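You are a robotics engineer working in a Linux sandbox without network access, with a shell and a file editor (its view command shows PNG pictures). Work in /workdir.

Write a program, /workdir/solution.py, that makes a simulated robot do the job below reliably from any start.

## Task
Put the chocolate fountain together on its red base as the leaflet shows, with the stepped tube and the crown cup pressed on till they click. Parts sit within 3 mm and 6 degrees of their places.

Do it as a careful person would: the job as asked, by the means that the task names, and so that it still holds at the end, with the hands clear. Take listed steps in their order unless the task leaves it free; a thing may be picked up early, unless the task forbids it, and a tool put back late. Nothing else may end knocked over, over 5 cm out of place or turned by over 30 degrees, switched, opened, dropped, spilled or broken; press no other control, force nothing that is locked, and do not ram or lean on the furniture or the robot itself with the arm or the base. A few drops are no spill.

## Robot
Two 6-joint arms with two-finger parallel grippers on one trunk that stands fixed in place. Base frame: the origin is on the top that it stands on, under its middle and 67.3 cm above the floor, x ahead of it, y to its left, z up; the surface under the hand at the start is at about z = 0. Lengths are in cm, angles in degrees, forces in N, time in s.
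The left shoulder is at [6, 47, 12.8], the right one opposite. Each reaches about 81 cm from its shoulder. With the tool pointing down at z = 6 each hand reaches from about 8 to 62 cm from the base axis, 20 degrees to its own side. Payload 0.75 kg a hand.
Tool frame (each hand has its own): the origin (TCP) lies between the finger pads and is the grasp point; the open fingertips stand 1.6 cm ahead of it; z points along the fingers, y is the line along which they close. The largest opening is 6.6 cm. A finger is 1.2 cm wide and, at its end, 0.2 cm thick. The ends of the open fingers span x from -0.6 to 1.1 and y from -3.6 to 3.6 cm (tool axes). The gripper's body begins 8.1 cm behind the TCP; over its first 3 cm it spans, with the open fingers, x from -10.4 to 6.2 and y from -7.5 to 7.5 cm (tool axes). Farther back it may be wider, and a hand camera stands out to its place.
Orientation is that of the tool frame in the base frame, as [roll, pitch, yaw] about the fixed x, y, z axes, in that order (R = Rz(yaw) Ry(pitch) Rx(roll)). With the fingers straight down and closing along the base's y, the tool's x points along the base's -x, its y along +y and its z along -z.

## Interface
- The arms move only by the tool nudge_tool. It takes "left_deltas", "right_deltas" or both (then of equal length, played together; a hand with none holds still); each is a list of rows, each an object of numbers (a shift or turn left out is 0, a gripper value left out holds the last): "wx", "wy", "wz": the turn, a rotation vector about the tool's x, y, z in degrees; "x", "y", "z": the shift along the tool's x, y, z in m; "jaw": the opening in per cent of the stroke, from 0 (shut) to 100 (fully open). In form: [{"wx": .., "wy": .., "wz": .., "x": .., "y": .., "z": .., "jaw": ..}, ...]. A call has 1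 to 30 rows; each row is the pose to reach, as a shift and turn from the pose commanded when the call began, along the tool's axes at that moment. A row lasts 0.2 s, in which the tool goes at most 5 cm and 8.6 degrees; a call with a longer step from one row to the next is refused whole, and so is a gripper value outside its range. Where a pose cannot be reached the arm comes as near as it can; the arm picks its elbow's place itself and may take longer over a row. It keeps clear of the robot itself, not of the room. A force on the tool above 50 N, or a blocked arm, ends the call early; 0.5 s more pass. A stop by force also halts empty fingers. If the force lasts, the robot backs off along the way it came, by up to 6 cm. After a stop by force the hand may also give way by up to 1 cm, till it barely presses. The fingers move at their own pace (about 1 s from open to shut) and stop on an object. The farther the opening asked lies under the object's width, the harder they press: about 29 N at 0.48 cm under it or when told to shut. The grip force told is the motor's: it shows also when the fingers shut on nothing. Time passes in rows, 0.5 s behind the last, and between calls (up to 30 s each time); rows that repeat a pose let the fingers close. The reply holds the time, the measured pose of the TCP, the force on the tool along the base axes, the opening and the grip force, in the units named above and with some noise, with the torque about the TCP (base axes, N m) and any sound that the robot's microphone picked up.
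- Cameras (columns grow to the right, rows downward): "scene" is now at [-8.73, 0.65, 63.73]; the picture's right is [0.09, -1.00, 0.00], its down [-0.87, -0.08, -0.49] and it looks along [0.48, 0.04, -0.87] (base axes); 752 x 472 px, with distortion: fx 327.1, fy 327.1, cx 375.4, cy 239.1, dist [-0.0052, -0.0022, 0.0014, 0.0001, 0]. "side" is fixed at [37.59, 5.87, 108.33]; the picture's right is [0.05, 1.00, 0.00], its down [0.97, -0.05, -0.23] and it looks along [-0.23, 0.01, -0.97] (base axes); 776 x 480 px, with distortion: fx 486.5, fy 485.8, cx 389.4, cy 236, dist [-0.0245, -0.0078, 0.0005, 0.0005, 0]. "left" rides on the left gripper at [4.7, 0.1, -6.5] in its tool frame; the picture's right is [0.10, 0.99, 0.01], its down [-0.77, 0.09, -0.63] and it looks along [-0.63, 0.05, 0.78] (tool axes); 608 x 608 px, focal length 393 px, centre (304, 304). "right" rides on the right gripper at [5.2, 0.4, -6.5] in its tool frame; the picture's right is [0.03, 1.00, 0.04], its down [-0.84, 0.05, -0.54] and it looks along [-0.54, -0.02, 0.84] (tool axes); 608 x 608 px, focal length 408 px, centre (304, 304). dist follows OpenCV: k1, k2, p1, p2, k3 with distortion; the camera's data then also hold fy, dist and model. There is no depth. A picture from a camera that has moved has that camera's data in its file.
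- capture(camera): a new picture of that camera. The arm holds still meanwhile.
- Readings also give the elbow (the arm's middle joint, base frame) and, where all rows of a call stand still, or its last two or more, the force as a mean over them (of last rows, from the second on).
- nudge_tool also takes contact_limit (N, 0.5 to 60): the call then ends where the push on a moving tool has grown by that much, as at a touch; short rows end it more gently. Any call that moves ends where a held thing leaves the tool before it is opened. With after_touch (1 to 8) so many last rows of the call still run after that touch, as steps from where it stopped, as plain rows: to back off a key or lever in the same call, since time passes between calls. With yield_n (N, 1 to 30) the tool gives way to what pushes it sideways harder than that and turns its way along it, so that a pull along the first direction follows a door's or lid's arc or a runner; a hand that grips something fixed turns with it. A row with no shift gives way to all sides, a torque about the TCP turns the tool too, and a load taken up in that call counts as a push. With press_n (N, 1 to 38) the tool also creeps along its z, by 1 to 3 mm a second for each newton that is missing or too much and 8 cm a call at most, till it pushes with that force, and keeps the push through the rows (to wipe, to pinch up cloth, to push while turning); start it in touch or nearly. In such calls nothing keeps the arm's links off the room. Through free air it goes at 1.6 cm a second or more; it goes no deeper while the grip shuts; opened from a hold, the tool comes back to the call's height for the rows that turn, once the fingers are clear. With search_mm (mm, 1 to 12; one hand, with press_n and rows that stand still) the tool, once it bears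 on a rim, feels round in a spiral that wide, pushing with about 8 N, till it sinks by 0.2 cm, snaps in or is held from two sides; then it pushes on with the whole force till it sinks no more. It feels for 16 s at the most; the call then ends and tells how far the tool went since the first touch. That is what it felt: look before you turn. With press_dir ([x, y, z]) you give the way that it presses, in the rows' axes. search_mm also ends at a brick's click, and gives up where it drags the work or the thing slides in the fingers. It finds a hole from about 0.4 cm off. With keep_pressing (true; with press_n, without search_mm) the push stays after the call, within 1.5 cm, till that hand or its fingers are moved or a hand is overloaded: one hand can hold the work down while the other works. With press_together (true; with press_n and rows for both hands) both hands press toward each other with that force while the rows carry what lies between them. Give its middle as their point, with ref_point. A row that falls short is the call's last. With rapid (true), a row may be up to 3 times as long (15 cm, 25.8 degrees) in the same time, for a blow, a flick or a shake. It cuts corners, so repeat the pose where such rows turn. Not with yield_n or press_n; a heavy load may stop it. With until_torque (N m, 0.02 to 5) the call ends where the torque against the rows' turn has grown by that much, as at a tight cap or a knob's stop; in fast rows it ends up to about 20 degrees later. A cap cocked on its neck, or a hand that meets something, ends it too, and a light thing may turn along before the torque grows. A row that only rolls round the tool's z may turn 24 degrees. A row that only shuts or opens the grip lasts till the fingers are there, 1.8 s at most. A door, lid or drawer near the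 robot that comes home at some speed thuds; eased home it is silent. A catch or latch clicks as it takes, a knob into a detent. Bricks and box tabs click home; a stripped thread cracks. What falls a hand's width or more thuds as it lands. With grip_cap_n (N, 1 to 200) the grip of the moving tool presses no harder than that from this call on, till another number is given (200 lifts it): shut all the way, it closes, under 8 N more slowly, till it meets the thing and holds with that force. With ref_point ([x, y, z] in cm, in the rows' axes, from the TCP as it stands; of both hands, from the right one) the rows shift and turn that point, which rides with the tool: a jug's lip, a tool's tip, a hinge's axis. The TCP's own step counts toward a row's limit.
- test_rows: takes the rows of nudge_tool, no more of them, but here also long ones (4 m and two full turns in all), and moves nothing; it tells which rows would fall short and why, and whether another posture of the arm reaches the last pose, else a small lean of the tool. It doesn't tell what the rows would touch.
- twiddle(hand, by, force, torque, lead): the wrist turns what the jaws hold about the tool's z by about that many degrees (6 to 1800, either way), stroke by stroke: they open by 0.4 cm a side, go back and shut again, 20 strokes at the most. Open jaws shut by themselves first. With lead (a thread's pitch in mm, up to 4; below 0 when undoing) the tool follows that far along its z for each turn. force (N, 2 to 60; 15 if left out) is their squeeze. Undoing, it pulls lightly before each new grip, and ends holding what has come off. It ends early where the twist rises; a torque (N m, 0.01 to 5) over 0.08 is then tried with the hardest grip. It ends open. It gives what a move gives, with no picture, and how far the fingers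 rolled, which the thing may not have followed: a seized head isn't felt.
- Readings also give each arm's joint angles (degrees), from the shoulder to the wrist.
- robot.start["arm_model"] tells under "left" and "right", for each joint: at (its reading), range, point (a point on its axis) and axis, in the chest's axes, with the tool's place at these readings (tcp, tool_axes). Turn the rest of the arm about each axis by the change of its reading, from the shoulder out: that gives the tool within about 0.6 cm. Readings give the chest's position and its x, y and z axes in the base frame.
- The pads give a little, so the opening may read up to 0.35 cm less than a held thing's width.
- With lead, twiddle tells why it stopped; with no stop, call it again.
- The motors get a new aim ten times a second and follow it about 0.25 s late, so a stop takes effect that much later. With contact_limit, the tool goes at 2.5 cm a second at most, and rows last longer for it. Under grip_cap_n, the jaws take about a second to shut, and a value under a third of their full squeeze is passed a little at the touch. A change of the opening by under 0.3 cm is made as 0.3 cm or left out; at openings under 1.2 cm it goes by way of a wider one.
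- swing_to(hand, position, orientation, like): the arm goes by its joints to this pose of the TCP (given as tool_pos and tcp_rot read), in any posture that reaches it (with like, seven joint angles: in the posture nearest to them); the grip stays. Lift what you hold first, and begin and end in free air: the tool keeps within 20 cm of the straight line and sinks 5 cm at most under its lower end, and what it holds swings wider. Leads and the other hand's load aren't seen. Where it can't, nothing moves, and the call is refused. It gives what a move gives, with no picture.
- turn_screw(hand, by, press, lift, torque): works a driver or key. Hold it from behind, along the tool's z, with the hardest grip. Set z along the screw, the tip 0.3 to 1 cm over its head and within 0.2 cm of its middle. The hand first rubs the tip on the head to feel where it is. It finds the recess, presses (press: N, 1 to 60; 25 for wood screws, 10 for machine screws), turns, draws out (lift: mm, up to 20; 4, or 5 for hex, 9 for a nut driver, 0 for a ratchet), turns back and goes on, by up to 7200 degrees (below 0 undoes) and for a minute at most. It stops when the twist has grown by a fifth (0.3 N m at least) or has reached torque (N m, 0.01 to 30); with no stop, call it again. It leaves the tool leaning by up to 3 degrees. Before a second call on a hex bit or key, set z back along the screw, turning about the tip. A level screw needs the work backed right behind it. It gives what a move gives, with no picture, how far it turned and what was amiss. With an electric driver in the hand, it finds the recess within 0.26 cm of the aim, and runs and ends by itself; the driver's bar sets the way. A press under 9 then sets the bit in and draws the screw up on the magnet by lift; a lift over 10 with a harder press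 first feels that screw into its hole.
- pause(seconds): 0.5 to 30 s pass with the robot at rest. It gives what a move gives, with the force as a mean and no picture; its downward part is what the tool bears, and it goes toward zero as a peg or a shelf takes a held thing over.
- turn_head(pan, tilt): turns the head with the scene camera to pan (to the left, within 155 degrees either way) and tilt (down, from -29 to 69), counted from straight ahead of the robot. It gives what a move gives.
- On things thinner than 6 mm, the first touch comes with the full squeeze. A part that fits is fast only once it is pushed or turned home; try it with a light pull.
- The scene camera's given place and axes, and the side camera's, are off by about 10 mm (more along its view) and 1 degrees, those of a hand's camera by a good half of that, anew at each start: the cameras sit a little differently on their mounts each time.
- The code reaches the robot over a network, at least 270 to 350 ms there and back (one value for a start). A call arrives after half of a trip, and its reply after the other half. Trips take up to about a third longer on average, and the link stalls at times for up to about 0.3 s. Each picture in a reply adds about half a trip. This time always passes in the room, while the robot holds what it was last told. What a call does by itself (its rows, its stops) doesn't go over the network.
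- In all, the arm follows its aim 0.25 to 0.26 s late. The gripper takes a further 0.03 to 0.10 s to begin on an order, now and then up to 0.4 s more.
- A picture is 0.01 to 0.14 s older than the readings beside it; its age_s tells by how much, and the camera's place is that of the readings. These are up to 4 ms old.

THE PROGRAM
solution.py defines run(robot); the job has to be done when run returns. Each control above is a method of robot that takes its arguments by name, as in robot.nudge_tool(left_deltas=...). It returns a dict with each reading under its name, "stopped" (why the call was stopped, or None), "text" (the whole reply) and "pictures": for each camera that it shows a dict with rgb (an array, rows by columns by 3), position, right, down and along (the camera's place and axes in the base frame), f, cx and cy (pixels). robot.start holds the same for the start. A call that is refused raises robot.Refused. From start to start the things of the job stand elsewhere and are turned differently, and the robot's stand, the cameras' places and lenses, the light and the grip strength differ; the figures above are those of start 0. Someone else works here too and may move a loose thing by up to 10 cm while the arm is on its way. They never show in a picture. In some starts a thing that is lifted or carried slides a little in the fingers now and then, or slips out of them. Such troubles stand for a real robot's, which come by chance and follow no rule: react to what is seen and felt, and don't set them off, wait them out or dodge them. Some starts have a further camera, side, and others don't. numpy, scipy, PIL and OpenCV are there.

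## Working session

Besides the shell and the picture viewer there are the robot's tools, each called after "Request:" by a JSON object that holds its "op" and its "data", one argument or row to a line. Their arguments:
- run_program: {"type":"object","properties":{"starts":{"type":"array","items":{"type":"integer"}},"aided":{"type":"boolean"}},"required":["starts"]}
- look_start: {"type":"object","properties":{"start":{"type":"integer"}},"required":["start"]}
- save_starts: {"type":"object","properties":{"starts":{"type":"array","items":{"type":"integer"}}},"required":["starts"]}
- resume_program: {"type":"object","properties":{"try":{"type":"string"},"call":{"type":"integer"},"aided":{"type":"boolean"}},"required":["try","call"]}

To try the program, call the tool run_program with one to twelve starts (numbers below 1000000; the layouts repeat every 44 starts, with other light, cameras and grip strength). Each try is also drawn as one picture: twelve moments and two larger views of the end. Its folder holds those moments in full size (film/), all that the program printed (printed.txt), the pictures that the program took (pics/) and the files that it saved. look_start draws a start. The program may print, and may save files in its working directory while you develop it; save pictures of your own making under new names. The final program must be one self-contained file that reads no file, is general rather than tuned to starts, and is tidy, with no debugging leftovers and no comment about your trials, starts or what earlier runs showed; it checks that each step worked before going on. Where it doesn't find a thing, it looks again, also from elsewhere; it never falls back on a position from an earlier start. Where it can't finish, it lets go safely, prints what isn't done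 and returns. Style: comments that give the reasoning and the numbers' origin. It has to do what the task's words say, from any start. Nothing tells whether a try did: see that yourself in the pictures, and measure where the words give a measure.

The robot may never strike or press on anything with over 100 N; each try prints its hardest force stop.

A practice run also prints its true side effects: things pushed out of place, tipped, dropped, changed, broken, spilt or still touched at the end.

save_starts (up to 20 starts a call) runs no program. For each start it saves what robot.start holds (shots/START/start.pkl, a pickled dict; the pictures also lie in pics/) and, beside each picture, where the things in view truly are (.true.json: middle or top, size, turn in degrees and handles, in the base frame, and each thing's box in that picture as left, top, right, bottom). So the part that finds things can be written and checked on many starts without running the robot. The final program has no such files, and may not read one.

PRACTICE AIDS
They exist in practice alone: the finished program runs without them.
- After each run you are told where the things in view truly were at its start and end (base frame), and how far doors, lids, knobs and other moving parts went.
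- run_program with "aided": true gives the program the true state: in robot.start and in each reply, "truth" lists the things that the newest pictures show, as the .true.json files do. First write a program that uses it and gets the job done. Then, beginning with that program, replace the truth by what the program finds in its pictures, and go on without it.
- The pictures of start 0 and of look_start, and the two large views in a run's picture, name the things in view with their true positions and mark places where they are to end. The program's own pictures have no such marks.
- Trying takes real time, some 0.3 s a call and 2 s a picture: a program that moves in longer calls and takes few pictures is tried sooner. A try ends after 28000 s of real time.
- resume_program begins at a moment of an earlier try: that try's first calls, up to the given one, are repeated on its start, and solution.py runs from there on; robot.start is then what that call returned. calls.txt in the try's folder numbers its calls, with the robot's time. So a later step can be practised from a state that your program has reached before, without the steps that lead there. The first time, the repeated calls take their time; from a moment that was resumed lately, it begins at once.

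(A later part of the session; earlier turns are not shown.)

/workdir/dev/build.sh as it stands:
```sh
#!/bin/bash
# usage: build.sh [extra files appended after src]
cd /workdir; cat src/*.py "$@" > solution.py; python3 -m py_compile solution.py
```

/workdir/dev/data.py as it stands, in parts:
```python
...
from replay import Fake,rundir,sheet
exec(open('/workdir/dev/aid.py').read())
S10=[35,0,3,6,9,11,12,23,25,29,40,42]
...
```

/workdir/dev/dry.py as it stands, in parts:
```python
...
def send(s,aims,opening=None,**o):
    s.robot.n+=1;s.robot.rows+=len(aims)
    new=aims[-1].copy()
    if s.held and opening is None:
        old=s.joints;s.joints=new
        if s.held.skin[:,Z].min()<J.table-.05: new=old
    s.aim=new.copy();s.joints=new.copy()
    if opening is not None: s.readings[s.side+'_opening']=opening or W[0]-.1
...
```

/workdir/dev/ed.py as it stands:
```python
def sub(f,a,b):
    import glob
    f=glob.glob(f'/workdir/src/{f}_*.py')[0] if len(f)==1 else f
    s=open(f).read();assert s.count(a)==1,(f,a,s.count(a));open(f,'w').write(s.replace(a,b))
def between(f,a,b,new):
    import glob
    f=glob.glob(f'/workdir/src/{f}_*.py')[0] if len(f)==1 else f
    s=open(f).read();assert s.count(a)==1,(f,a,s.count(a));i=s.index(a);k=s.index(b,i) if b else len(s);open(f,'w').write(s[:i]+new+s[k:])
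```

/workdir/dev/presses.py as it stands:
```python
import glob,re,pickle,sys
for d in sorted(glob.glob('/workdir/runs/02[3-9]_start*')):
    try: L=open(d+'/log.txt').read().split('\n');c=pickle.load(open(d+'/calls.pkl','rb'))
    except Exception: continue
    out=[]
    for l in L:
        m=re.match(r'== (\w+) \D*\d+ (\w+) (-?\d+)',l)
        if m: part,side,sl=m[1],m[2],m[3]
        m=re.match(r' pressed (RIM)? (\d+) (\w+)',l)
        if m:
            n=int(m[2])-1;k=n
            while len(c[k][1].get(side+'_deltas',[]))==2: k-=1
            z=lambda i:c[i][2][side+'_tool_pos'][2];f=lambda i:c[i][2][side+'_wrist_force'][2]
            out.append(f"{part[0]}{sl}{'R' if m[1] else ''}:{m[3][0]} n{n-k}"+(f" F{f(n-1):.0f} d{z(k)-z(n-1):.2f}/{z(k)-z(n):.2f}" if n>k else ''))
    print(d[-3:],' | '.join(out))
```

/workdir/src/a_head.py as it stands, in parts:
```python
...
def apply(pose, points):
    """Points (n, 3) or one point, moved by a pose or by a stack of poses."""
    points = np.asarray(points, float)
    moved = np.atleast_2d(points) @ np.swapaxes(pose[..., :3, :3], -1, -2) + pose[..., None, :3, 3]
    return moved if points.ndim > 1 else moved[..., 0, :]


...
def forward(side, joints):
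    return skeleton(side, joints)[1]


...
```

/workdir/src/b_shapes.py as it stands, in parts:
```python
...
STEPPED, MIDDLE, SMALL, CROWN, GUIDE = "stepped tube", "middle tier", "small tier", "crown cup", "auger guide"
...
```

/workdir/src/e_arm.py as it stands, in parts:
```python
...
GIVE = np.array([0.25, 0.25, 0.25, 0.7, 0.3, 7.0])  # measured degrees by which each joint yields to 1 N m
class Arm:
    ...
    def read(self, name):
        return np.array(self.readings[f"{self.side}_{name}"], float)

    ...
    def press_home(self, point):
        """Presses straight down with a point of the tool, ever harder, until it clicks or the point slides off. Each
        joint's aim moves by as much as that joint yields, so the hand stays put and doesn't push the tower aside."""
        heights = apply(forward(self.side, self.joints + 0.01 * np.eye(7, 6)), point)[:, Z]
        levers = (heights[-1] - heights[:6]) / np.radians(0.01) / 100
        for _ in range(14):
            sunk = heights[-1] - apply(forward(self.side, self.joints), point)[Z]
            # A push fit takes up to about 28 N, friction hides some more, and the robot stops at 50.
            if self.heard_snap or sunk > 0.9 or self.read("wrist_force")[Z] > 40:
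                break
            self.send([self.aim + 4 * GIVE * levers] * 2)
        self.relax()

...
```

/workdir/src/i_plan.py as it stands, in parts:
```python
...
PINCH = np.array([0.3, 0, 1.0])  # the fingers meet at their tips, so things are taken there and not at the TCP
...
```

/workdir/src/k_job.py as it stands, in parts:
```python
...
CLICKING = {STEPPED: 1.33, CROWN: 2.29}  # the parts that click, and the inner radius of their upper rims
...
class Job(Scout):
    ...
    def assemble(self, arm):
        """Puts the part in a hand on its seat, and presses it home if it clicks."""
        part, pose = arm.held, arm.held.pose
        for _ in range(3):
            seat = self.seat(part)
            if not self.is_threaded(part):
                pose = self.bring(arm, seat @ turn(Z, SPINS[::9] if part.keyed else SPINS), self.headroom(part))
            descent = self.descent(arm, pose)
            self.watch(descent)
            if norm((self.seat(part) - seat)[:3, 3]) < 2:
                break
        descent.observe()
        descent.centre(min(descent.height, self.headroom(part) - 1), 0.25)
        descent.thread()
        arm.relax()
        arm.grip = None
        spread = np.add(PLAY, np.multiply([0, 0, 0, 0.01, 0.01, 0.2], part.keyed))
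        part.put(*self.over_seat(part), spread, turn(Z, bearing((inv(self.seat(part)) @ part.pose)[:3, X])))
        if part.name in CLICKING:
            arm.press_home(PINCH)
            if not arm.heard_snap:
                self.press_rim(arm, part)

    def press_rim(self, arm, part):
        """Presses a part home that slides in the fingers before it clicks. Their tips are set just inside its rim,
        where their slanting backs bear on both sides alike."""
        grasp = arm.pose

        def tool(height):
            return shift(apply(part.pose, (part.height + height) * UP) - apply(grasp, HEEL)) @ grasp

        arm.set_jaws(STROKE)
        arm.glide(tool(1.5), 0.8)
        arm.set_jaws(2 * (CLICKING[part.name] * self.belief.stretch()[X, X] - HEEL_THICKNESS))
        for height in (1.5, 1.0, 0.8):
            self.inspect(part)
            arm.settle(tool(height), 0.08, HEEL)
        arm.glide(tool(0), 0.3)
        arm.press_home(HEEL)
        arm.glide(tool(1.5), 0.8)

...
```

```bash
cd /workdir && cat src/d_vision.py
```

```text
# ------------------------------------------------------------------------------------------------ vision

EDGE_NOISE = 0.7  # pixels by which one edge point strays
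OUTLINE_NOISE = 0.4  # pixels by which light and shade shift a whole outline
EDGE_COUNT = 30  # the points of one outline share their errors, so they count as this many at most


def blur(image, sigma):
    return cv2.GaussianBlur(np.float32(image), (0, 0), sigma)


class View:
    """A picture, the chain of its camera, and maps of its edges."""

    def __init__(self, picture, chain):
        self.rgb, self.chain = picture["rgb"], chain
        self.focal = np.array([picture["f"], picture.get("fy", picture["f"])])
        self.centre = np.array([picture["cx"], picture["cy"]]) - 0.5
        self.dist = picture.get("dist")
        self.range = np.zeros(self.rgb.shape[:2], np.uint8)  # how far each pixel sees before something hides the rest
        self.range[4:-4, 4:-4] = 255
        # Contrast is counted relative to brightness, and against a floor that rises with the picture's grain.
        smooth = blur(self.rgb, 0.8)
        level = blur(self.rgb, 2.0) + 25
        dx, dy = (cv2.Sobel(smooth, -1, *order) / (8 * level) for order in ((1, 0), (0, 1)))
        xx, yy, xy = (blur(term.mean(2), 0.6) for term in (dx * dx, dy * dy, dx * dy))
        slope = np.sqrt(xx + yy)
        self.floor = 0.005 + np.percentile(slope[::4, ::4], 30)
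        ridge = np.maximum(slope - 0.8 * blur(slope, 2.5), 0) ** 2
        strength = ridge / (ridge + (0.5 * self.floor) ** 2)
        # An edge's direction is kept as a vector at twice its angle, which is blind to its sign, and in hundredths,
        # so that the many views of a survey take little memory.
        field = np.dstack([xx - yy, 2 * xy]) * (100 * strength / (xx + yy + 1e-9))[..., None]
        self.field, self.soft_field = np.int8(field.round()), np.int8(blur(field, 0.9).round())

    def pixels(self, points):
        """Projects points that are given in the camera's frame."""
        flat = points[..., :2] / np.maximum(points[..., 2:], 0.3)
        if self.dist is not None:
            k1, k2, p1, p2, k3 = self.dist
            r2 = np.minimum((flat * flat).sum(-1, keepdims=True), 3)
            flat = flat * (1 + r2 * (k1 + r2 * (k2 + r2 * k3)) + 2 * (flat @ [p2, p1])[..., None]) + r2 * [p2, p1]
        return flat * self.focal + self.centre

    def project(self, solid, points, tangents):
        """Pixels and unit normals of a shape's edge points; `solid` leads from the shape to the camera."""
        pixels = self.pixels(apply(solid, points))
        along = self.pixels(apply(solid, points + 0.01 * tangents)) - pixels
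        return pixels, along[..., ::-1] * [1, -1] / (norm(along, axis=-1, keepdims=True) + 1e-12)

    @staticmethod
    def at(image, pixels):
        column = np.clip(pixels[..., 0] + 0.5, 0, image.shape[1] - 1).astype(int)
        row = np.clip(pixels[..., 1] + 0.5, 0, image.shape[0] - 1).astype(int)
        return image.reshape(-1, *image.shape[2:]).take(row * image.shape[1] + column, 0)

    def agreement(self, field, pixels, normals):
        """Near 1 on an edge that runs the expected way, and 0 on average elsewhere."""
        edge, (x, y) = self.at(field, pixels), np.moveaxis(np.float32(normals), -1, 0)
        return (edge[..., 0] * (x * x - y * y) + edge[..., 1] * (2 * x * y)) / 100

    @property
    def clear(self):
        return np.uint8(self.range == 255)

    def shows(self, points):
        return (points[:, Z] > 2) & (points[:, Z] < self.at(self.range, self.pixels(points)))

    def cover(self, corners):
        """Marks as hidden what lies behind a convex block, given in the camera's frame."""
        if corners[:, Z].max() > 1:
            hull = cv2.convexHull(np.clip(self.pixels(corners), -5000, 5000).astype(np.int32))
            block, depth = np.full_like(self.range, 255), max(int(corners[:, Z].min()), 0)
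            cv2.fillConvexPoly(block, hull, depth)
            cv2.polylines(block, [hull], True, depth, 7)
            self.range = np.minimum(self.range, block)

    def offsets(self, pixels, normals, slack):
        """For each point, the way along its normal to the edge within about `slack` pixels, and a weight."""
        steps = np.arange(-2 * round(3 * slack + 3), 2 * round(3 * slack + 3) + 1) / 2
        sideways = np.arange(-2, 3)[:, None, None] * (normals[:, ::-1] * [1, -1])[:, None, None]
        grid = pixels[:, None, None] + steps[:, None] * normals[:, None, None] + sideways
        cut = cv2.remap(np.float32(self.rgb), np.float32(grid).reshape(len(pixels), -1, 2), None, cv2.INTER_LINEAR,
                        borderMode=cv2.BORDER_REPLICATE).reshape(len(pixels), 5, -1, 3).mean(1)
        change = ndimage.gaussian_filter1d(cut, 1.3, 1, order=1) / (cut.mean(1, keepdims=True) + 25)
        slope = 2 * np.sqrt((change ** 2).mean(2))
        ridge = np.maximum(slope - 0.6 * ndimage.gaussian_filter1d(slope, 5, 1), 0)[:, 1:-1] ** 2
        before, here, after = slope[:, :-2], slope[:, 1:-1], slope[:, 2:]
        peak = (here > before) & (here >= after)
        place = steps[1:-1] + peak * 0.25 * (before - after) / np.minimum(before - 2 * here + after, -1e-9)
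        vote = peak * ridge / (ridge + self.floor ** 2) * np.exp(-0.5 * (place / slack) ** 2)
        total = vote.sum(1)
        return (vote * place).sum(1) / (total + 1e-9), total / (total + 0.25)

    def motion(self, pose, stretch, points):
        """How edge points move in the picture as their shape is shifted, turned and sized: (n, 2, 8)."""
        local = points * np.diag(stretch)[:3]
        nudges = [*np.eye(3), *(np.cross(axis, local) for axis in np.eye(3)), points * [1, 1, 0], points * UP]
        pixels = self.pixels(apply(pose, local))
        return np.stack([self.pixels(apply(pose, local + 1e-4 * nudge)) - pixels for nudge in nudges], -1) / 1e-4


def camera_pose(picture):
    pose = shift(picture["position"])
    pose[:3, :3] = Rotation.from_matrix(np.c_[picture["right"], picture["down"], picture["along"]]).as_matrix()
    return pose


def best_guess(view, pixels, normals, motion, cov):
    """The change within `cov` that lays most of an outline on edges, found by narrowing random trials."""
    values, vectors = np.linalg.eigh(cov)
    root = vectors * np.sqrt(np.maximum(values, 0))
    every = max(1, len(pixels) // 90)
    pixels, normals, motion = pixels[::every], normals[::every], motion[::every]
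    _, reach, modes = np.linalg.svd((motion @ root).reshape(-1, len(cov)) / np.sqrt(len(pixels)), full_matrices=False)
    if reach[0] < 0.6:
        return np.zeros(len(cov))
    modes, reach = root @ modes[reach > 0.3].T, reach[reach > 0.3]
    effect = (motion @ modes).reshape(-1, len(reach)).T.astype(np.float32)
    dice = np.random.default_rng(0)
    trials = 1.2 * dice.standard_normal((int(np.clip(300 * reach[0], 500, 5000)), len(reach)))
    for step in (4, 3, 2, 1.4, 1, 0.6, 0):
        moved = pixels.astype(np.float32) + (trials.astype(np.float32) @ effect).reshape(len(trials), -1, 2)
        score = view.agreement(view.soft_field, moved, normals).mean(1) - 0.006 * (trials ** 2).sum(1)
        best = trials[np.argsort(-score)[:20]]
        scatter = dice.standard_normal((480, len(reach))) * np.minimum(step / reach, 0.2 * step)
        trials = np.vstack([best, np.tile(best, (24, 1)) + scatter])
    return modes @ trials[0]


class Fit:
    """A part's outline matched to one picture. `score` is the share of it that lies on edges (None if too little
    of it is in sight); `accept` passes what the match tells on to the belief."""

    def __init__(self, view, part, others):
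        self.view, self.part, self.others, self.belief = view, part, others, part.belief
        self.mean, self.cov, self.score = self.belief.mean, self.belief.cov, None
        if not self.draw():
            return
        cross = self.cov @ self.slopes.T
        prior = self.slopes @ cross
        guess = best_guess(view, self.pixels, self.normals, self.motion, prior)
        self.mean = self.mean + cross @ np.linalg.lstsq(prior, guess, rcond=1e-10)[0]
        for slack in (1.5, 1.2, 1.0, 0.8, 0.8, 0.8):
            if not self.draw(anew=slack > 1):
                return
            self.refine(slack)
        self.draw(anew=False)
        self.score = float(view.agreement(view.field, self.pixels, self.normals).mean())

    def draw(self, anew=True):
        belief, view, shape = self.belief, self.view, self.part.shape
        pose, self.slopes = belief.relative(self.part.chain(), view.chain, self.mean)
        stretch = belief.stretch(self.mean)
        if anew:
            eye = inv(pose @ stretch)[:3, 3]
            four_pixels = 4 * norm(eye - UP * shape.height / 2) / view.focal[0]
            points, tangents = shape.lines(eye, min(four_pixels, shape.radius / 6))
            in_camera = apply(pose @ stretch, points)
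            facing = ~shape.hides(eye, points)
            shown = facing & view.shows(in_camera)
            camera = belief.pose(view.chain, self.mean)
            for other in self.others:
                into = inv(belief.pose(other.chain(), self.mean) @ stretch) @ camera
                shown[shown] = ~other.shape.hides(into[:3, 3], apply(into, in_camera[shown]))
            if shown.sum() < max(14, 0.25 * facing.sum()):
                return False
            self.points, self.tangents = points[shown], tangents[shown]
        self.pixels, self.normals = view.project(pose @ stretch, self.points, self.tangents)
        self.motion = view.motion(pose, stretch, self.points)
        self.motion[..., 3 + Z] *= self.part.keyed
        return True

    def refine(self, slack):
        offset, trust = self.view.offsets(self.pixels, self.normals, slack)
        rows = np.einsum("nij,ni->nj", self.motion, self.normals)
        trust *= min(1, EDGE_COUNT / max(trust.sum(), 1)) / EDGE_NOISE ** 2
        weighted, shared = rows.T * trust, self.normals.T * trust
        weighted -= weighted @ self.normals @ inv(shared @ self.normals + np.eye(2) / OUTLINE_NOISE ** 2) @ shared
        so_far = rows @ self.slopes @ (self.mean - self.belief.mean)
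        self.mean, self.cov = self.belief.corrected(self.slopes, weighted @ rows, weighted @ (offset + so_far))

    @property
    def good(self):
        return self.score is not None and self.score > self.part.match

    def accept(self):
        self.belief.mean, self.belief.cov = self.mean, self.cov


def true_mount(view, mount, opening):
    """Where a hand's camera really sits, from the outline of its fingers; also how well that outline matched."""
    points, tangents = [], []
    for corners in on_both_fingers(FINGER_EDGE, opening):
        for first, last, count in zip(corners, corners[1:], (24, 10, 30)):
            points.append(np.linspace(first, last, count + 2)[1:-1])
            tangents.append(np.tile(last - first, (count, 1)))
    points, tangents = np.vstack(points), np.vstack(tangents)
    spread = np.array([0.45, 0.45, 0.7, 0.007, 0.007, 0.007])  # the stated error of a hand camera's data
    # The fingers are nearly black, so a first, coarse match goes to the outline of all that is dark.
    bright = blur(view.rgb.max(2), 1.2)
    dark = cv2.morphologyEx(np.uint8(bright < 0.42 * np.percentile(bright, 70)), cv2.MORPH_OPEN, np.ones((5, 5)))
    stencil = View({"rgb": blur(np.dstack([200.0 * dark] * 3), 1), "f": view.focal[0], "cx": view.centre[0] + 0.5,
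                    "cy": view.centre[1] + 0.5}, None)
    fault = np.zeros(6)
    for slack in (25, 18, 12, 8, 5, 3, 2, 1.5, 1, 0.8, 0.8, 0.8):
        pixels, normals = view.project(inv(mount @ rigid(fault)), points, tangents)
        offset, trust = (stencil if slack > 2 else view).offsets(pixels, normals, slack)
        inside = view.at(stencil.clear, pixels)
        moved = [view.pixels(apply(inv(mount @ rigid(fault + 1e-5 * axis)), points)) for axis in np.eye(6)]
        rows = ((np.array(moved) - pixels) * normals).sum(-1) / 1e-5
        weighted = rows * trust * inside / min(slack, 5) ** 2
        fault += np.linalg.solve(weighted @ rows.T + np.diag(spread ** -2), weighted @ offset - fault / spread ** 2)
    return mount @ rigid(fault), (trust * inside).sum() / inside.sum()
```

```bash
cd /workdir && grep -n "bumps\|SILL" src/*.py | cut -c1-150 && grep -n "press_home\|press_rim" src/*.py && grep -n "WIDE: (1.99, 8" src/i_plan.py && grep -n "foot=" src/b_shapes.py; cat runs/025_start173/printed.txt; head -c 600 runs/025_start173/calls.txt
```

```text
src/g_cell.py:18:        self.bumps = []  # points where a hand was stopped on its way
src/g_cell.py:111:        return Room(arm.side, self.table, np.vstack([self.clutter, PLATES, *self.bumps, *points]), np.vstack(balls))
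src/g_cell.py:122:                self.bumps.append(apply(arm.pose, HAND_BALLS[:, :3]))
src/h_survey.py:6:SILL_HEIGHT, SILL_GAP = 21, 6  # of the wall behind the table, and the least room between it and a part
src/h_survey.py:128:        heights = np.maximum(heights, SILL_HEIGHT * (self.depth > self.cell.depth + SILL_GAP))
src/e_arm.py:191:    def press_home(self, point):
src/k_job.py:233:            arm.press_home(PINCH)
src/k_job.py:235:                self.press_rim(arm, part)
src/k_job.py:237:    def press_rim(self, arm, part):
src/k_job.py:252:        arm.press_home(HEEL)
10:         WIDE: (1.99, 8.0, 25, (0, 10, 18, 32)),
109:                 radius=1.12, foot=2.425, pitch=1.9, turns=7, thickness=0.14),
! 175 Trouble: the fingers closed to 4.06 cm, which does not fit the wide tube.
! 238 Trouble: the fingers closed to 4.06 cm, which does not fit the wide tube.
! 744 The fountain is put together.
real 1348 cpu 121
1 4.3 s nudge_tool
2 7.2 s nudge_tool
3 12.0 s nudge_tool
4 16.0 s nudge_tool
5 16.4 s capture
6 17.0 s capture
7 18.4 s nudge_tool
8 25.3 s nudge_tool
9 26.9 s nudge_tool
10 27.2 s capture
11 30.5 s nudge_tool
12 30.8 s capture
13 34.1 s nudge_tool
14 34.5 s capture
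15 38.3 s nudge_tool
16 38.7 s capture
17 42.1 s nudge_tool
18 42.5 s capture
19 45.7 s nudge_tool
20 46.0 s capture
21 49.3 s nudge_tool
22 49.6 s capture
23 56.7 s nudge_tool
24 60.0 s nudge_tool
25 61.0 s nudge_tool
26 68.0 s nudge_tool
27 69.7 s nudge_tool
28 70.1 s capture
29 73.3 s nudge_tool
30 73.7 s capture
31 77.0 s nudg
```

```bash
cd /workdir/dev && cat > /tmp/e2.py <<'EOF'
import sys; sys.path.insert(0,'/workdir/dev')
from ed import *
sub('k','''        if part.name in CLICKING:
            arm.press_home(PINCH)
            if not arm.heard_snap:
                self.press_rim(arm, part)
''','''        if part.name == STEPPED:  # sliding fingers come to bear on its step, while they would shoot off the crown cup
            arm.press_home(PINCH)
        if part.name in CLICKING and not arm.heard_snap:
            self.press_rim(arm, part)
''')
sub('k','''        """Presses a part home that slides in the fingers before it clicks. Their tips are set just inside its rim,
        where their slanting backs bear on both sides alike."""''','''        """Presses a part home from above. The fingertips are set just inside its rim, where their slanting backs
        bear on both sides alike."""''')
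sub('e','''        for _ in range(14):
            sunk = heights[-1] - apply(forward(self.side, self.joints), point)[Z]
            # A push fit takes up to about 28 N, friction hides some more, and the robot stops at 50.
            if self.heard_snap or sunk > 0.9 or self.read("wrist_force")[Z] > 40:
                break
            self.send([self.aim + 4 * GIVE * levers] * 2)
''','''        with suppress(Trouble):  # a stop ends the push, and the click tells whether it was enough
            for _ in range(14):
                sunk = heights[-1] - apply(forward(self.side, self.joints), point)[Z]
                # A push fit takes up to about 28 N, friction hides some more, and the robot stops at 50.
                if self.heard_snap or sunk > 0.9 or self.read("wrist_force")[Z] > 40:
                    break
                self.send([self.aim + 4 * GIVE * levers] * 2)
''')
sub('i','WIDE: (1.99, 8.0, 25','WIDE: (1.99, 8.25, 25')
sub('b','foot=2.425','foot=2.434')
EOF
python3 /tmp/e2.py && cd .. && dev/build.sh dev/log.py dev/harness.py && echo built; df -h /workdir | tail -1; du -sh runs
```

```text
built
/dev/vda        252G   11G   71G  14% /
8.6G	runs
```

Request:
{"op": "run_program", "data": {
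  "starts": [259,261,242,250,257,245,231,241,220,222]
}}

```text
start 259: the program ran to its end; ended at 1477 s after 785 calls; force stops 0; side effects: none; picture: runs/026_start259/film.png
truly, at the start (base frame, cm): fountain base middle [22.5, 0.9, 4.6], turned -85.0 degrees; steel basin middle [13.8, 27.7, 2.1], turned 136.0 degrees; auger middle [21.0, -37.2, 9.9], turned -65.0 degrees; wide tower tube middle [6.7, -19.0, 4.2], turned -60.0 degrees; large tier middle [31.0, 20.8, 1.7], turned -77.0 degrees; middle tier middle [41.7, -3.7, 1.6], turned -4.0 degrees; small tier middle [38.0, -25.2, 1.5], turned 134.0 degrees; auger guide middle [32.6, 45.0, 1.9], turned 77.0 degrees; stepped tower tube middle [24.9, -44.6, 1.7], turned 148.0 degrees; crown cup middle [30.7, 39.9, 1.3], turned -30.0 degrees; paperback middle [24.5, -24.4, 7.0], turned 27.0 degrees; drying peg middle [22.6, -36.0, 1.4], turned -96.0 degrees; leaflet middle [56.0, 26.0, 13.0], turned -102.0 degrees
truly, at the end (base frame, cm): fountain base middle [22.5, 0.9, 4.6], turned -85.0 degrees; steel basin middle [22.5, 0.9, 8.3], turned 149.0 degrees; auger middle [22.4, 0.9, 16.3], turned 4.0 degrees; wide tower tube middle [22.6, 0.9, 10.7], turned -30.0 degrees; large tier middle [22.6, 0.8, 12.6], turned -115.0 degrees; middle tier middle [22.6, 0.8, 16.8], turned 19.0 degrees; small tier middle [22.6, 0.9, 20.4], turned -142.0 degrees; auger guide middle [22.5, 0.9, 24.8], turned -38.0 degrees; stepped tower tube middle [22.6, 0.9, 18.7], turned -117.0 degrees; crown cup middle [22.6, 0.9, 23.7], turned -171.0 degrees; paperback middle [24.5, -24.4, 7.0], turned 27.0 degrees; drying peg middle [22.6, -36.0, 1.4], turned -96.0 degrees
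! 166 Trouble: the wide tube is not where it was.
! 383 Trouble: the stepped tube has left the fingers.
! 785 The fountain is put together.
real 1877 cpu 203

start 261: the program ran to its end; ended at 1145 s after 703 calls; force stops 0; side effects: none; picture: runs/026_start261/film.png
truly, at the start (base frame, cm): fountain base middle [24.6, -1.7, 4.4], turned -125.0 degrees; steel basin middle [15.6, 26.9, 1.8], turned 51.0 degrees; auger middle [46.8, -31.1, 9.8], turned -138.0 degrees; wide tower tube middle [35.1, -23.7, 3.9], turned 102.0 degrees; large tier middle [27.4, -35.9, 1.4], turned 29.0 degrees; middle tier middle [38.3, 24.9, 1.2], turned -93.0 degrees; small tier middle [30.2, 36.6, 1.1], turned 9.0 degrees; auger guide middle [15.1, -31.4, 1.6], turned 167.0 degrees; stepped tower tube middle [46.1, -5.7, 1.3], turned -122.0 degrees; crown cup middle [38.3, 37.9, 0.9], turned 134.0 degrees; drying peg middle [48.1, -32.5, 1.0], turned -103.0 degrees; leaflet middle [54.7, 39.3, 11.8], turned -86.0 degrees
truly, at the end (base frame, cm): fountain base middle [24.6, -1.7, 4.4], turned -125.0 degrees; steel basin middle [24.7, -1.7, 8.2], turned 58.0 degrees; auger middle [24.6, -1.7, 16.4], turned -130.0 degrees; wide tower tube middle [24.7, -1.8, 10.7], turned 157.0 degrees; large tier middle [24.6, -1.7, 12.6], turned 95.0 degrees; middle tier middle [24.7, -1.7, 16.9], turned -162.0 degrees; small tier middle [24.7, -1.8, 20.6], turned -72.0 degrees; auger guide middle [24.7, -1.8, 25.2], turned -135.0 degrees; stepped tower tube middle [24.7, -1.8, 18.9], turned -133.0 degrees; crown cup middle [24.7, -1.8, 24.1], turned 24.0 degrees; leaflet middle [54.7, 39.3, 11.8], turned -86.0 degrees
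! 703 The fountain is put together.
real 1547 cpu 136

start 242: the program ran to its end; ended at 1056 s after 622 calls; force stops 0; side effects: none; picture: runs/026_start242/film.png
truly, at the start (base frame, cm): fountain base middle [26.5, 0.1, 3.9], turned -82.0 degrees; steel basin middle [-5.6, 27.2, 1.4], turned 148.0 degrees; auger middle [22.8, -31.5, 9.0], turned -1.0 degrees; wide tower tube middle [7.7, 9.0, 3.4], turned -7.0 degrees; large tier middle [24.8, 18.5, 1.0], turned -106.0 degrees; middle tier middle [-9.8, -16.0, 0.9], turned 48.0 degrees; small tier middle [24.6, -18.1, 0.8], turned -88.0 degrees; auger guide middle [21.5, 40.7, 1.2], turned 111.0 degrees; stepped tower tube middle [39.2, -13.2, 1.1], turned 88.0 degrees; crown cup middle [20.2, 33.0, 0.6], turned -111.0 degrees; can of lime seltzer middle [36.3, -40.3, 5.2], turned 109.0 degrees; leaflet middle [45.3, 31.5, 12.4], turned -93.0 degrees; drying peg middle [21.5, -32.0, 0.7], turned -104.0 degrees
truly, at the end (base frame, cm): fountain base middle [26.5, 0.1, 3.9], turned -82.0 degrees; steel basin middle [26.4, 0.1, 7.5], turned -172.0 degrees; auger middle [26.5, 0.1, 15.2], turned 7.0 degrees; wide tower tube middle [26.5, 0.0, 9.8], turned 3.0 degrees; large tier middle [26.5, 0.0, 11.7], turned -136.0 degrees; middle tier middle [26.5, 0.0, 15.7], turned 106.0 degrees; small tier middle [26.5, 0.0, 19.2], turned -57.0 degrees; auger guide middle [26.5, 0.0, 23.5], turned 129.0 degrees; stepped tower tube middle [26.5, 0.0, 17.6], turned -49.0 degrees; crown cup middle [26.5, 0.0, 22.5], turned 139.0 degrees; can of lime seltzer middle [36.3, -40.3, 5.2], turned 109.0 degrees; leaflet middle [45.3, 31.5, 12.4], turned -93.0 degrees; drying peg middle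 [21.4, -32.0, 0.7], turned -104.0 degrees
! 622 The fountain is put together.
real 1395 cpu 116

start 250: the program ran to its end; ended at 1166 s after 694 calls; force stops 0; side effects: none; picture: runs/026_start250/film.png
truly, at the start (base frame, cm): fountain base middle [19.3, 3.7, 4.2], turned -89.0 degrees; steel basin middle [24.3, 25.3, 1.8], turned -94.0 degrees; auger middle [34.7, -37.0, 9.3], turned -13.0 degrees; wide tower tube middle [9.9, -10.7, 3.8], turned 121.0 degrees; large tier middle [40.1, 15.5, 1.4], turned -82.0 degrees; middle tier middle [21.4, -17.8, 1.3], turned 150.0 degrees; small tier middle [4.5, -20.0, 1.1], turned -163.0 degrees; auger guide middle [30.0, -5.7, 1.6], turned 146.0 degrees; stepped tower tube middle [39.1, -9.6, 1.5], turned 44.0 degrees; crown cup middle [41.5, 32.3, 1.0], turned -8.0 degrees; box of waffle mix middle [49.8, -23.1, 9.4], turned 143.0 degrees; leaflet middle [59.3, 22.7, 13.3], turned -100.0 degrees; drying peg middle [35.4, -35.7, 1.1], turned -83.0 degrees
truly, at the end (base frame, cm): fountain base middle [19.3, 3.7, 4.2], turned -89.0 degrees; steel basin middle [19.3, 3.6, 7.8], turned -105.0 degrees; auger middle [19.3, 3.7, 15.6], turned 83.0 degrees; wide tower tube middle [19.3, 3.6, 10.2], turned 87.0 degrees; large tier middle [19.4, 3.6, 12.0], turned -124.0 degrees; middle tier middle [19.3, 3.6, 16.0], turned -164.0 degrees; small tier middle [19.3, 3.6, 19.5], turned 135.0 degrees; auger guide middle [19.3, 3.6, 23.9], turned 152.0 degrees; stepped tower tube middle [19.3, 3.6, 17.9], turned -14.0 degrees; crown cup middle [19.3, 3.6, 22.8], turned -95.0 degrees; drying peg middle [35.4, -35.7, 1.1], turned -83.0 degrees; box of waffle mix middle [49.8, -23.1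, 9.4], turned 143.0 degrees
! 694 The fountain is put together.
real 1646 cpu 149

start 257: the program ran to its end; ended at 1174 s after 699 calls; force stops 0; side effects: none; picture: runs/026_start257/film.png
truly, at the start (base frame, cm): fountain base middle [24.0, 12.8, 4.0], turned 101.0 degrees; steel basin middle [25.0, 39.2, 1.4], turned 91.0 degrees; auger middle [49.8, -27.1, 9.5], turned 169.0 degrees; wide tower tube middle [0.3, -11.1, 3.6], turned -25.0 degrees; large tier middle [43.7, 38.5, 1.0], turned -111.0 degrees; middle tier middle [43.6, 4.6, 0.9], turned -120.0 degrees; small tier middle [21.2, 55.9, 0.8], turned 133.0 degrees; auger guide middle [47.9, 52.3, 1.2], turned 89.0 degrees; stepped tower tube middle [45.9, -15.9, 1.2], turned 27.0 degrees; crown cup middle [34.1, -11.4, 0.6], turned -80.0 degrees; leaflet middle [64.3, 34.2, 11.4], turned -88.0 degrees; drying peg middle [49.6, -29.0, 0.7], turned -63.0 degrees; cream can middle [19.7, -19.4, 5.3], turned -49.0 degrees
truly, at the end (base frame, cm): fountain base middle [24.0, 12.8, 4.0], turned 101.0 degrees; steel basin middle [24.0, 12.7, 7.9], turned 52.0 degrees; auger middle [24.0, 12.8, 16.2], turned -168.0 degrees; wide tower tube middle [24.0, 12.7, 10.4], turned 6.0 degrees; large tier middle [24.0, 12.7, 12.3], turned -139.0 degrees; middle tier middle [24.1, 12.7, 16.6], turned -156.0 degrees; small tier middle [24.0, 12.7, 20.4], turned -16.0 degrees; auger guide middle [24.1, 12.7, 25.0], turned 49.0 degrees; stepped tower tube middle [24.0, 12.7, 18.6], turned -95.0 degrees; crown cup middle [24.0, 12.7, 23.9], turned -119.0 degrees
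! 699 The fountain is put together.
real 1508 cpu 134

start 245: the program ran to its end; ended at 1085 s after 674 calls; force stops 0; side effects: none; picture: runs/026_start245/film.png
truly, at the start (base frame, cm): fountain base middle [42.4, 13.6, 4.4], turned -94.0 degrees; steel basin middle [32.0, 39.7, 1.7], turned -24.0 degrees; auger middle [41.2, -25.5, 9.8], turned -131.0 degrees; wide tower tube middle [45.3, -7.3, 3.9], turned 19.0 degrees; large tier middle [57.8, 26.8, 1.4], turned -69.0 degrees; middle tier middle [20.1, -6.0, 1.2], turned 57.0 degrees; small tier middle [61.8, -4.7, 1.1], turned 1.0 degrees; auger guide middle [59.7, 9.6, 1.6], turned 136.0 degrees; stepped tower tube middle [30.4, 20.9, 1.5], turned 32.0 degrees; crown cup middle [62.0, 49.9, 0.9], turned -69.0 degrees; drying peg middle [42.8, -26.9, 1.0], turned -109.0 degrees
truly, at the end (base frame, cm): fountain base middle [42.4, 13.6, 4.4], turned -94.0 degrees; steel basin middle [42.5, 13.7, 8.2], turned -38.0 degrees; auger middle [42.4, 13.6, 16.4], turned -97.0 degrees; wide tower tube middle [42.6, 13.6, 10.7], turned 58.0 degrees; large tier middle [42.6, 13.6, 12.7], turned -72.0 degrees; middle tier middle [42.6, 13.7, 17.0], turned 106.0 degrees; small tier middle [42.6, 13.6, 20.7], turned 130.0 degrees; auger guide middle [42.5, 13.6, 25.3], turned 132.0 degrees; stepped tower tube middle [42.6, 13.6, 18.9], turned -157.0 degrees; crown cup middle [42.6, 13.6, 24.1], turned -103.0 degrees
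! 674 The fountain is put together.
real 1393 cpu 108

start 231: the program ran to its end; ended at 1652 s after 916 calls; force stops 0; side effects: none; picture: runs/026_start231/film.png
truly, at the start (base frame, cm): fountain base middle [55.9, 4.1, 3.9], turned -128.0 degrees; steel basin middle [34.1, 34.5, 1.3], turned 67.0 degrees; auger middle [49.3, -29.0, 9.2], turned -49.0 degrees; wide tower tube middle [31.9, -15.4, 3.5], turned 28.0 degrees; large tier middle [22.6, -36.4, 0.9], turned -173.0 degrees; middle tier middle [52.3, 29.2, 0.8], turned -119.0 degrees; small tier middle [44.3, -19.3, 0.7], turned -136.0 degrees; auger guide middle [52.2, 54.6, 1.1], turned -135.0 degrees; stepped tower tube middle [16.4, -17.5, 1.1], turned 21.0 degrees; crown cup middle [37.5, 7.8, 0.5], turned 12.0 degrees; clogged air filter middle [57.7, -47.0, 8.4], turned 3.0 degrees; drying peg middle [47.8, -30.2, 0.6], turned -133.0 degrees
truly, at the end (base frame, cm): fountain base middle [55.9, 4.1, 3.9], turned -128.0 degrees; steel basin middle [55.8, 4.1, 7.6], turned -14.0 degrees; auger middle [55.8, 4.1, 15.7], turned -41.0 degrees; wide tower tube middle [55.8, 4.0, 10.0], turned 37.0 degrees; large tier middle [55.8, 4.1, 12.0], turned -168.0 degrees; middle tier middle [55.7, 4.0, 16.2], turned 171.0 degrees; small tier middle [55.7, 4.1, 19.8], turned -31.0 degrees; auger guide middle [55.7, 4.0, 24.3], turned 107.0 degrees; stepped tower tube middle [55.8, 4.0, 18.1], turned -152.0 degrees; crown cup middle [55.8, 4.0, 23.2], turned 75.0 degrees; clogged air filter middle [57.7, -47.0, 8.4], turned 3.0 degrees
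! 251 Trouble: the large tier is not where it was.
! 306 Trouble: the large tier has left the fingers.
! 460 Trouble: the stepped tube has left the fingers.
! 916 The fountain is put together.
real 1961 cpu 202

start 241: the program ran to its end; ended at 1274 s after 706 calls; force stops 0; side effects: none; picture: runs/026_start241/film.png
truly, at the start (base frame, cm): fountain base middle [27.8, 4.6, 4.5], turned 72.0 degrees; steel basin middle [53.5, -1.4, 1.9], turned -102.0 degrees; auger middle [34.6, -36.0, 9.7], turned -98.0 degrees; wide tower tube middle [2.7, -20.4, 4.1], turned 89.0 degrees; large tier middle [17.0, 30.3, 1.6], turned -159.0 degrees; middle tier middle [21.2, -36.2, 1.4], turned -77.0 degrees; small tier middle [18.7, -15.1, 1.3], turned 24.0 degrees; auger guide middle [37.3, 27.0, 1.8], turned -33.0 degrees; stepped tower tube middle [51.4, -14.7, 1.5], turned -37.0 degrees; crown cup middle [37.1, 40.0, 1.1], turned 75.0 degrees; leaflet middle [52.2, 32.2, 12.6], turned -92.0 degrees; drying peg middle [34.6, -34.5, 1.2], turned -105.0 degrees; box of waffle mix middle [58.8, -35.1, 9.4], turned -22.0 degrees
truly, at the end (base frame, cm): fountain base middle [27.8, 4.6, 4.5], turned 72.0 degrees; steel basin middle [27.8, 4.6, 8.2], turned -80.0 degrees; auger middle [27.8, 4.5, 16.2], turned -20.0 degrees; wide tower tube middle [27.8, 4.6, 10.6], turned 110.0 degrees; large tier middle [27.8, 4.6, 12.5], turned 172.0 degrees; middle tier middle [27.8, 4.6, 16.7], turned -106.0 degrees; small tier middle [27.8, 4.6, 20.3], turned -43.0 degrees; auger guide middle [27.8, 4.6, 24.7], turned -95.0 degrees; stepped tower tube middle [27.8, 4.6, 18.6], turned -61.0 degrees; crown cup middle [27.8, 4.6, 23.6], turned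 -25.0 degrees; leaflet middle [52.2, 32.2, 12.6], turned -92.0 degrees; drying peg middle [34.6, -34.5, 1.2], turned -105.0 degrees
! 461 Trouble: the small tier is not where it was.
! 706 The fountain is put together.
real 1636 cpu 150

start 220: the program ran to its end; ended at 1128 s after 631 calls; force stops 0; side effects: none; picture: runs/026_start220/film.png
truly, at the start (base frame, cm): fountain base middle [14.9, 1.2, 4.8], turned -93.0 degrees; steel basin middle [39.9, 0.7, 2.2], turned -107.0 degrees; auger middle [21.9, -25.8, 10.3], turned 81.0 degrees; wide tower tube middle [29.3, -12.3, 4.4], turned -54.0 degrees; large tier middle [6.8, 28.9, 1.8], turned 56.0 degrees; middle tier middle [11.3, -31.3, 1.7], turned 90.0 degrees; small tier middle [35.2, -26.8, 1.5], turned -59.0 degrees; auger guide middle [20.9, 36.8, 2.0], turned -176.0 degrees; stepped tower tube middle [14.9, -14.4, 1.8], turned 179.0 degrees; crown cup middle [24.9, 47.2, 1.3], turned -133.0 degrees; paperback middle [25.1, 19.6, 7.0], turned -103.0 degrees; drying peg middle [21.9, -25.8, 1.4], turned -72.0 degrees; leaflet middle [43.9, 32.6, 11.7], turned -84.0 degrees
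truly, at the end (base frame, cm): fountain base middle [14.9, 1.2, 4.8], turned -93.0 degrees; steel basin middle [14.9, 1.1, 8.7], turned -79.0 degrees; auger middle [14.9, 1.1, 17.0], turned 84.0 degrees; wide tower tube middle [14.9, 1.1, 11.2], turned -57.0 degrees; large tier middle [14.9, 1.1, 13.2], turned 10.0 degrees; middle tier middle [14.9, 1.1, 17.5], turned 158.0 degrees; small tier middle [14.9, 1.1, 21.3], turned 20.0 degrees; auger guide middle [14.9, 1.1, 25.9], turned 101.0 degrees; stepped tower tube middle [14.9, 1.1, 19.5], turned -122.0 degrees; crown cup middle [14.9, 1.1, 24.8], turned 107.0 degrees; leaflet middle [43.9, 32.6, 11.7], turned -84.0 degrees; paperback middle [25.1, 19.6, 7.0], turned -103.0 degrees
! 631 The fountain is put together.
real 1489 cpu 146

start 222: the program ran to its end; ended at 1109 s after 667 calls; force stops 0; side effects: none; picture: runs/026_start222/film.png
truly, at the start (base frame, cm): fountain base middle [24.5, -12.7, 4.4], turned 17.0 degrees; steel basin middle [62.7, -13.2, 1.9], turned -74.0 degrees; auger middle [55.8, -33.6, 9.5], turned -126.0 degrees; wide tower tube middle [21.6, -35.4, 4.0], turned 20.0 degrees; large tier middle [16.4, 15.5, 1.5], turned -92.0 degrees; middle tier middle [39.4, 16.1, 1.4], turned -82.0 degrees; small tier middle [15.2, 30.9, 1.3], turned -176.0 degrees; auger guide middle [33.7, 37.2, 1.7], turned -162.0 degrees; stepped tower tube middle [52.3, -0.9, 1.8], turned -105.0 degrees; crown cup middle [28.3, -28.7, 1.1], turned 33.0 degrees; leaflet middle [58.0, 28.0, 12.1], turned -84.0 degrees; drying peg middle [56.5, -31.8, 1.2], turned -70.0 degrees
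truly, at the end (base frame, cm): fountain base middle [24.5, -12.7, 4.4], turned 17.0 degrees; steel basin middle [24.6, -12.6, 8.0], turned -66.0 degrees; auger middle [24.6, -12.6, 15.8], turned -72.0 degrees; wide tower tube middle [24.4, -12.6, 10.4], turned 58.0 degrees; large tier middle [24.4, -12.6, 12.2], turned -34.0 degrees; middle tier middle [24.4, -12.6, 16.3], turned -154.0 degrees; small tier middle [24.4, -12.6, 19.9], turned 111.0 degrees; auger guide middle [24.5, -12.5, 24.2], turned 55.0 degrees; stepped tower tube middle [24.4, -12.6, 18.2], turned 167.0 degrees; crown cup middle [24.4, -12.6, 23.2], turned 29.0 degrees
! 667 The fountain is put together.
real 1483 cpu 131
```

```bash
cd /workdir && ls dev; cat dev/replay.py | head -50; for s in 259 261 242 250 257 245 231 241 220 222; do echo $s $(grep '^pin' runs/026_start$s/log.txt); done; python3 dev/presses.py | tail -10
```

```text
aid.py
aug.py
build.sh
cal.py
calls.py
common.py
crops.py
data.py
drift.py
dry.py
ed.py
ends.py
err.py
err2.py
ex1.py
ex2.py
ex3.py
exlib.py
feas.py
final.py
fingers.py
frc.py
grain.pkl
harness.py
kin.py
kin0.py
lag.py
load.py
log.py
mem.py
mont.py
mounts.pkl
old_job.py
par.sh
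pins.py
pins2.py
pins3.py
poses.pkl
presses.py
prof.py
refit.py
rel.py
replay.py
rim.py
run0.py
run1.py
run2.py
shapefit.py
slips.py
stats.py
stiff.py
stiff2.py
t1.py
t10.py
t11.py
t12.py
t13.py
t14.py
t15.py
t2.py
t3.py
t4.py
t5.py
t6.py
t7.py
t8.py
t9.py
vis0.py
wall.py
wall2.py
wall3.py
why.py
x1.py
"""replay.py RUN [calls to draw...] [-c use current solution.py] [-p print] [-r raw] [-sX scale]: replays a recorded run, draws fits to v/m.png"""
import sys,glob,pickle,os,io,contextlib,cv2,numpy as np
def rundir(r):
    r,_,s=str(r).partition('.');return glob.glob(f'/workdir/runs/{int(r):03d}_'+(f'start{s}' if s else '*'))[0]
class Done(BaseException): pass
class Fake:
    class Refused(Exception): pass
    def __init__(s,d,upto=10**9):
        s.rec=pickle.load(open(d+'/calls.pkl','rb'));s.upto=upto
        c='/tmp/sums_'+os.path.basename(d)
        if not os.path.exists(c): pickle.dump({int(cv2.imread(f).astype(np.int64).sum()):f for f in glob.glob(d+'/pics/*.png')},open(c,'wb'))
        s.files=pickle.load(open(c,'rb'));s.start=s.fat(s.rec[0][2]);s.calls=s.rec[:1]
        s.truth={t['name']:t for t in s.start.get('truth') or []}
    def fat(s,r):
        r=dict(r)
        if 'pictures' in r: r['pictures']={c:{**p,'rgb':cv2.imread(s.files[p['rgb'][1]])[...,::-1].copy()} for c,p in r['pictures'].items()}
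        return r
    def __getattr__(s,n):
        def f(**k):
            i=len(s.calls)
            if i>=len(s.rec) or i>s.upto: raise Done
            m,kk,r=s.rec[i]
            if m!=n or kk.get('camera')!=k.get('camera'): print('DIVERGED at',i,m,n,file=sys.stderr);raise Done
            s.calls.append(s.rec[i])
            if isinstance(r,str): raise s.Refused(r)
            s.truth.update({t['name']:t for t in r.get('truth') or []})
            return s.fat(r)
        return f
def load(path):
    G={'__name__':'sol'};exec(compile(open(path).read().split('# ---- development harness')[0],path,'exec'),G);return G
def sheet(ims,scale,out='/workdir/v/m.png',cols=None):
    ims=[cv2.resize(i,None,fx=scale,fy=scale,interpolation=cv2.INTER_AREA) for i in ims]
    h=max(i.shape[0] for i in ims);w=max(i.shape[1] for i in ims);cols=cols or min(len(ims),max(1,1850//w))
    M=np.zeros((-(-len(ims)//cols)*h,cols*w,3),np.uint8)
    for k,i in enumerate(ims): r,c=divmod(k,cols);M[r*h:r*h+i.shape[0],c*w:c*w+i.shape[1]]=i
    cv2.imwrite(out,M)
def restore(G,R,snap):
    j=G['Job'](R);j.belief.mean,j.belief.cov,j.clutter=snap['mean'].copy(),snap['cov'].copy(),snap['clutter'];j.readings.update(snap['readings'])
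    j.clicked={j.parts[n] for n in snap['clicked']}
    for k,v in snap['arms'].items(): j.arms[k].__dict__.update(v)
    for k,(s,v) in snap['parts'].items(): j.parts[k].__dict__.update(v,support=s and j.parts[s])
    return j
if __name__=='__main__':
    os.system('rm -f /workdir/v/m.png')
    a=sys.argv[1:];d=rundir(a[0]);want=[int(x) for x in a[1:] if x.isdigit()]
    sc=float(next((x[2:] for x in a if x.startswith('-s')),1 if len(want)<=3 else .75))
    R=Fake(d,max(want) if want else 10**9);OV,SN=pickle.load(open(d+'/extra.pkl','rb'))
    if '-c' in a:
        G=load('/workdir/solution.py');at=int(next((x[2:] for x in a if x.startswith('-f')),min(want,default=0)));at=max([k for k in SN if k<=at],default=0)
        try:
259 pin 3
261 pin 56
242 pin 9
250 pin 88
257 pin 11
245 pin 87
231 pin 49
241 pin 72
220 pin 87
222 pin 18
220 s32:T n4 F13 d0.02/0.15 | c60R:T n8 F23 d0.30/0.33
222 s32:T n8 F24 d0.04/0.11 | c60R:F n11 F39 d0.38/0.38 | c60R:T n7 F22 d0.35/0.43
231 s12:T n3 F7 d0.04/0.19 | c35R:T n6 F14 d0.68/0.75
241 s5:T n5 F15 d0.04/0.14 | c60R:T n7 F23 d0.34/0.61
242 s5:T n7 F22 d0.05/0.13 | c60R:T n7 F18 d0.47/0.48
245 s12:T n8 F23 d0.78/0.84 | c60R:T n4 F7 d0.32/0.46
250 s5:T n8 F26 d0.09/0.89 | c60R:F n10 F36 d0.46/0.49 | c60R:T n6 F25 d0.34/0.37
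257 s18:T n7 F24 d0.08/0.19 | c42R:T n2 F4 d0.24/0.32
259 s5:T n3 F6 d0.03/0.12 | c60R:T n8 F24 d0.72/0.77
261 s25:T n2 F3 d0.03/0.13 | c60R:F n11 F39 d0.72/0.75 | c60R:T n8 F22 d0.66/0.74
```

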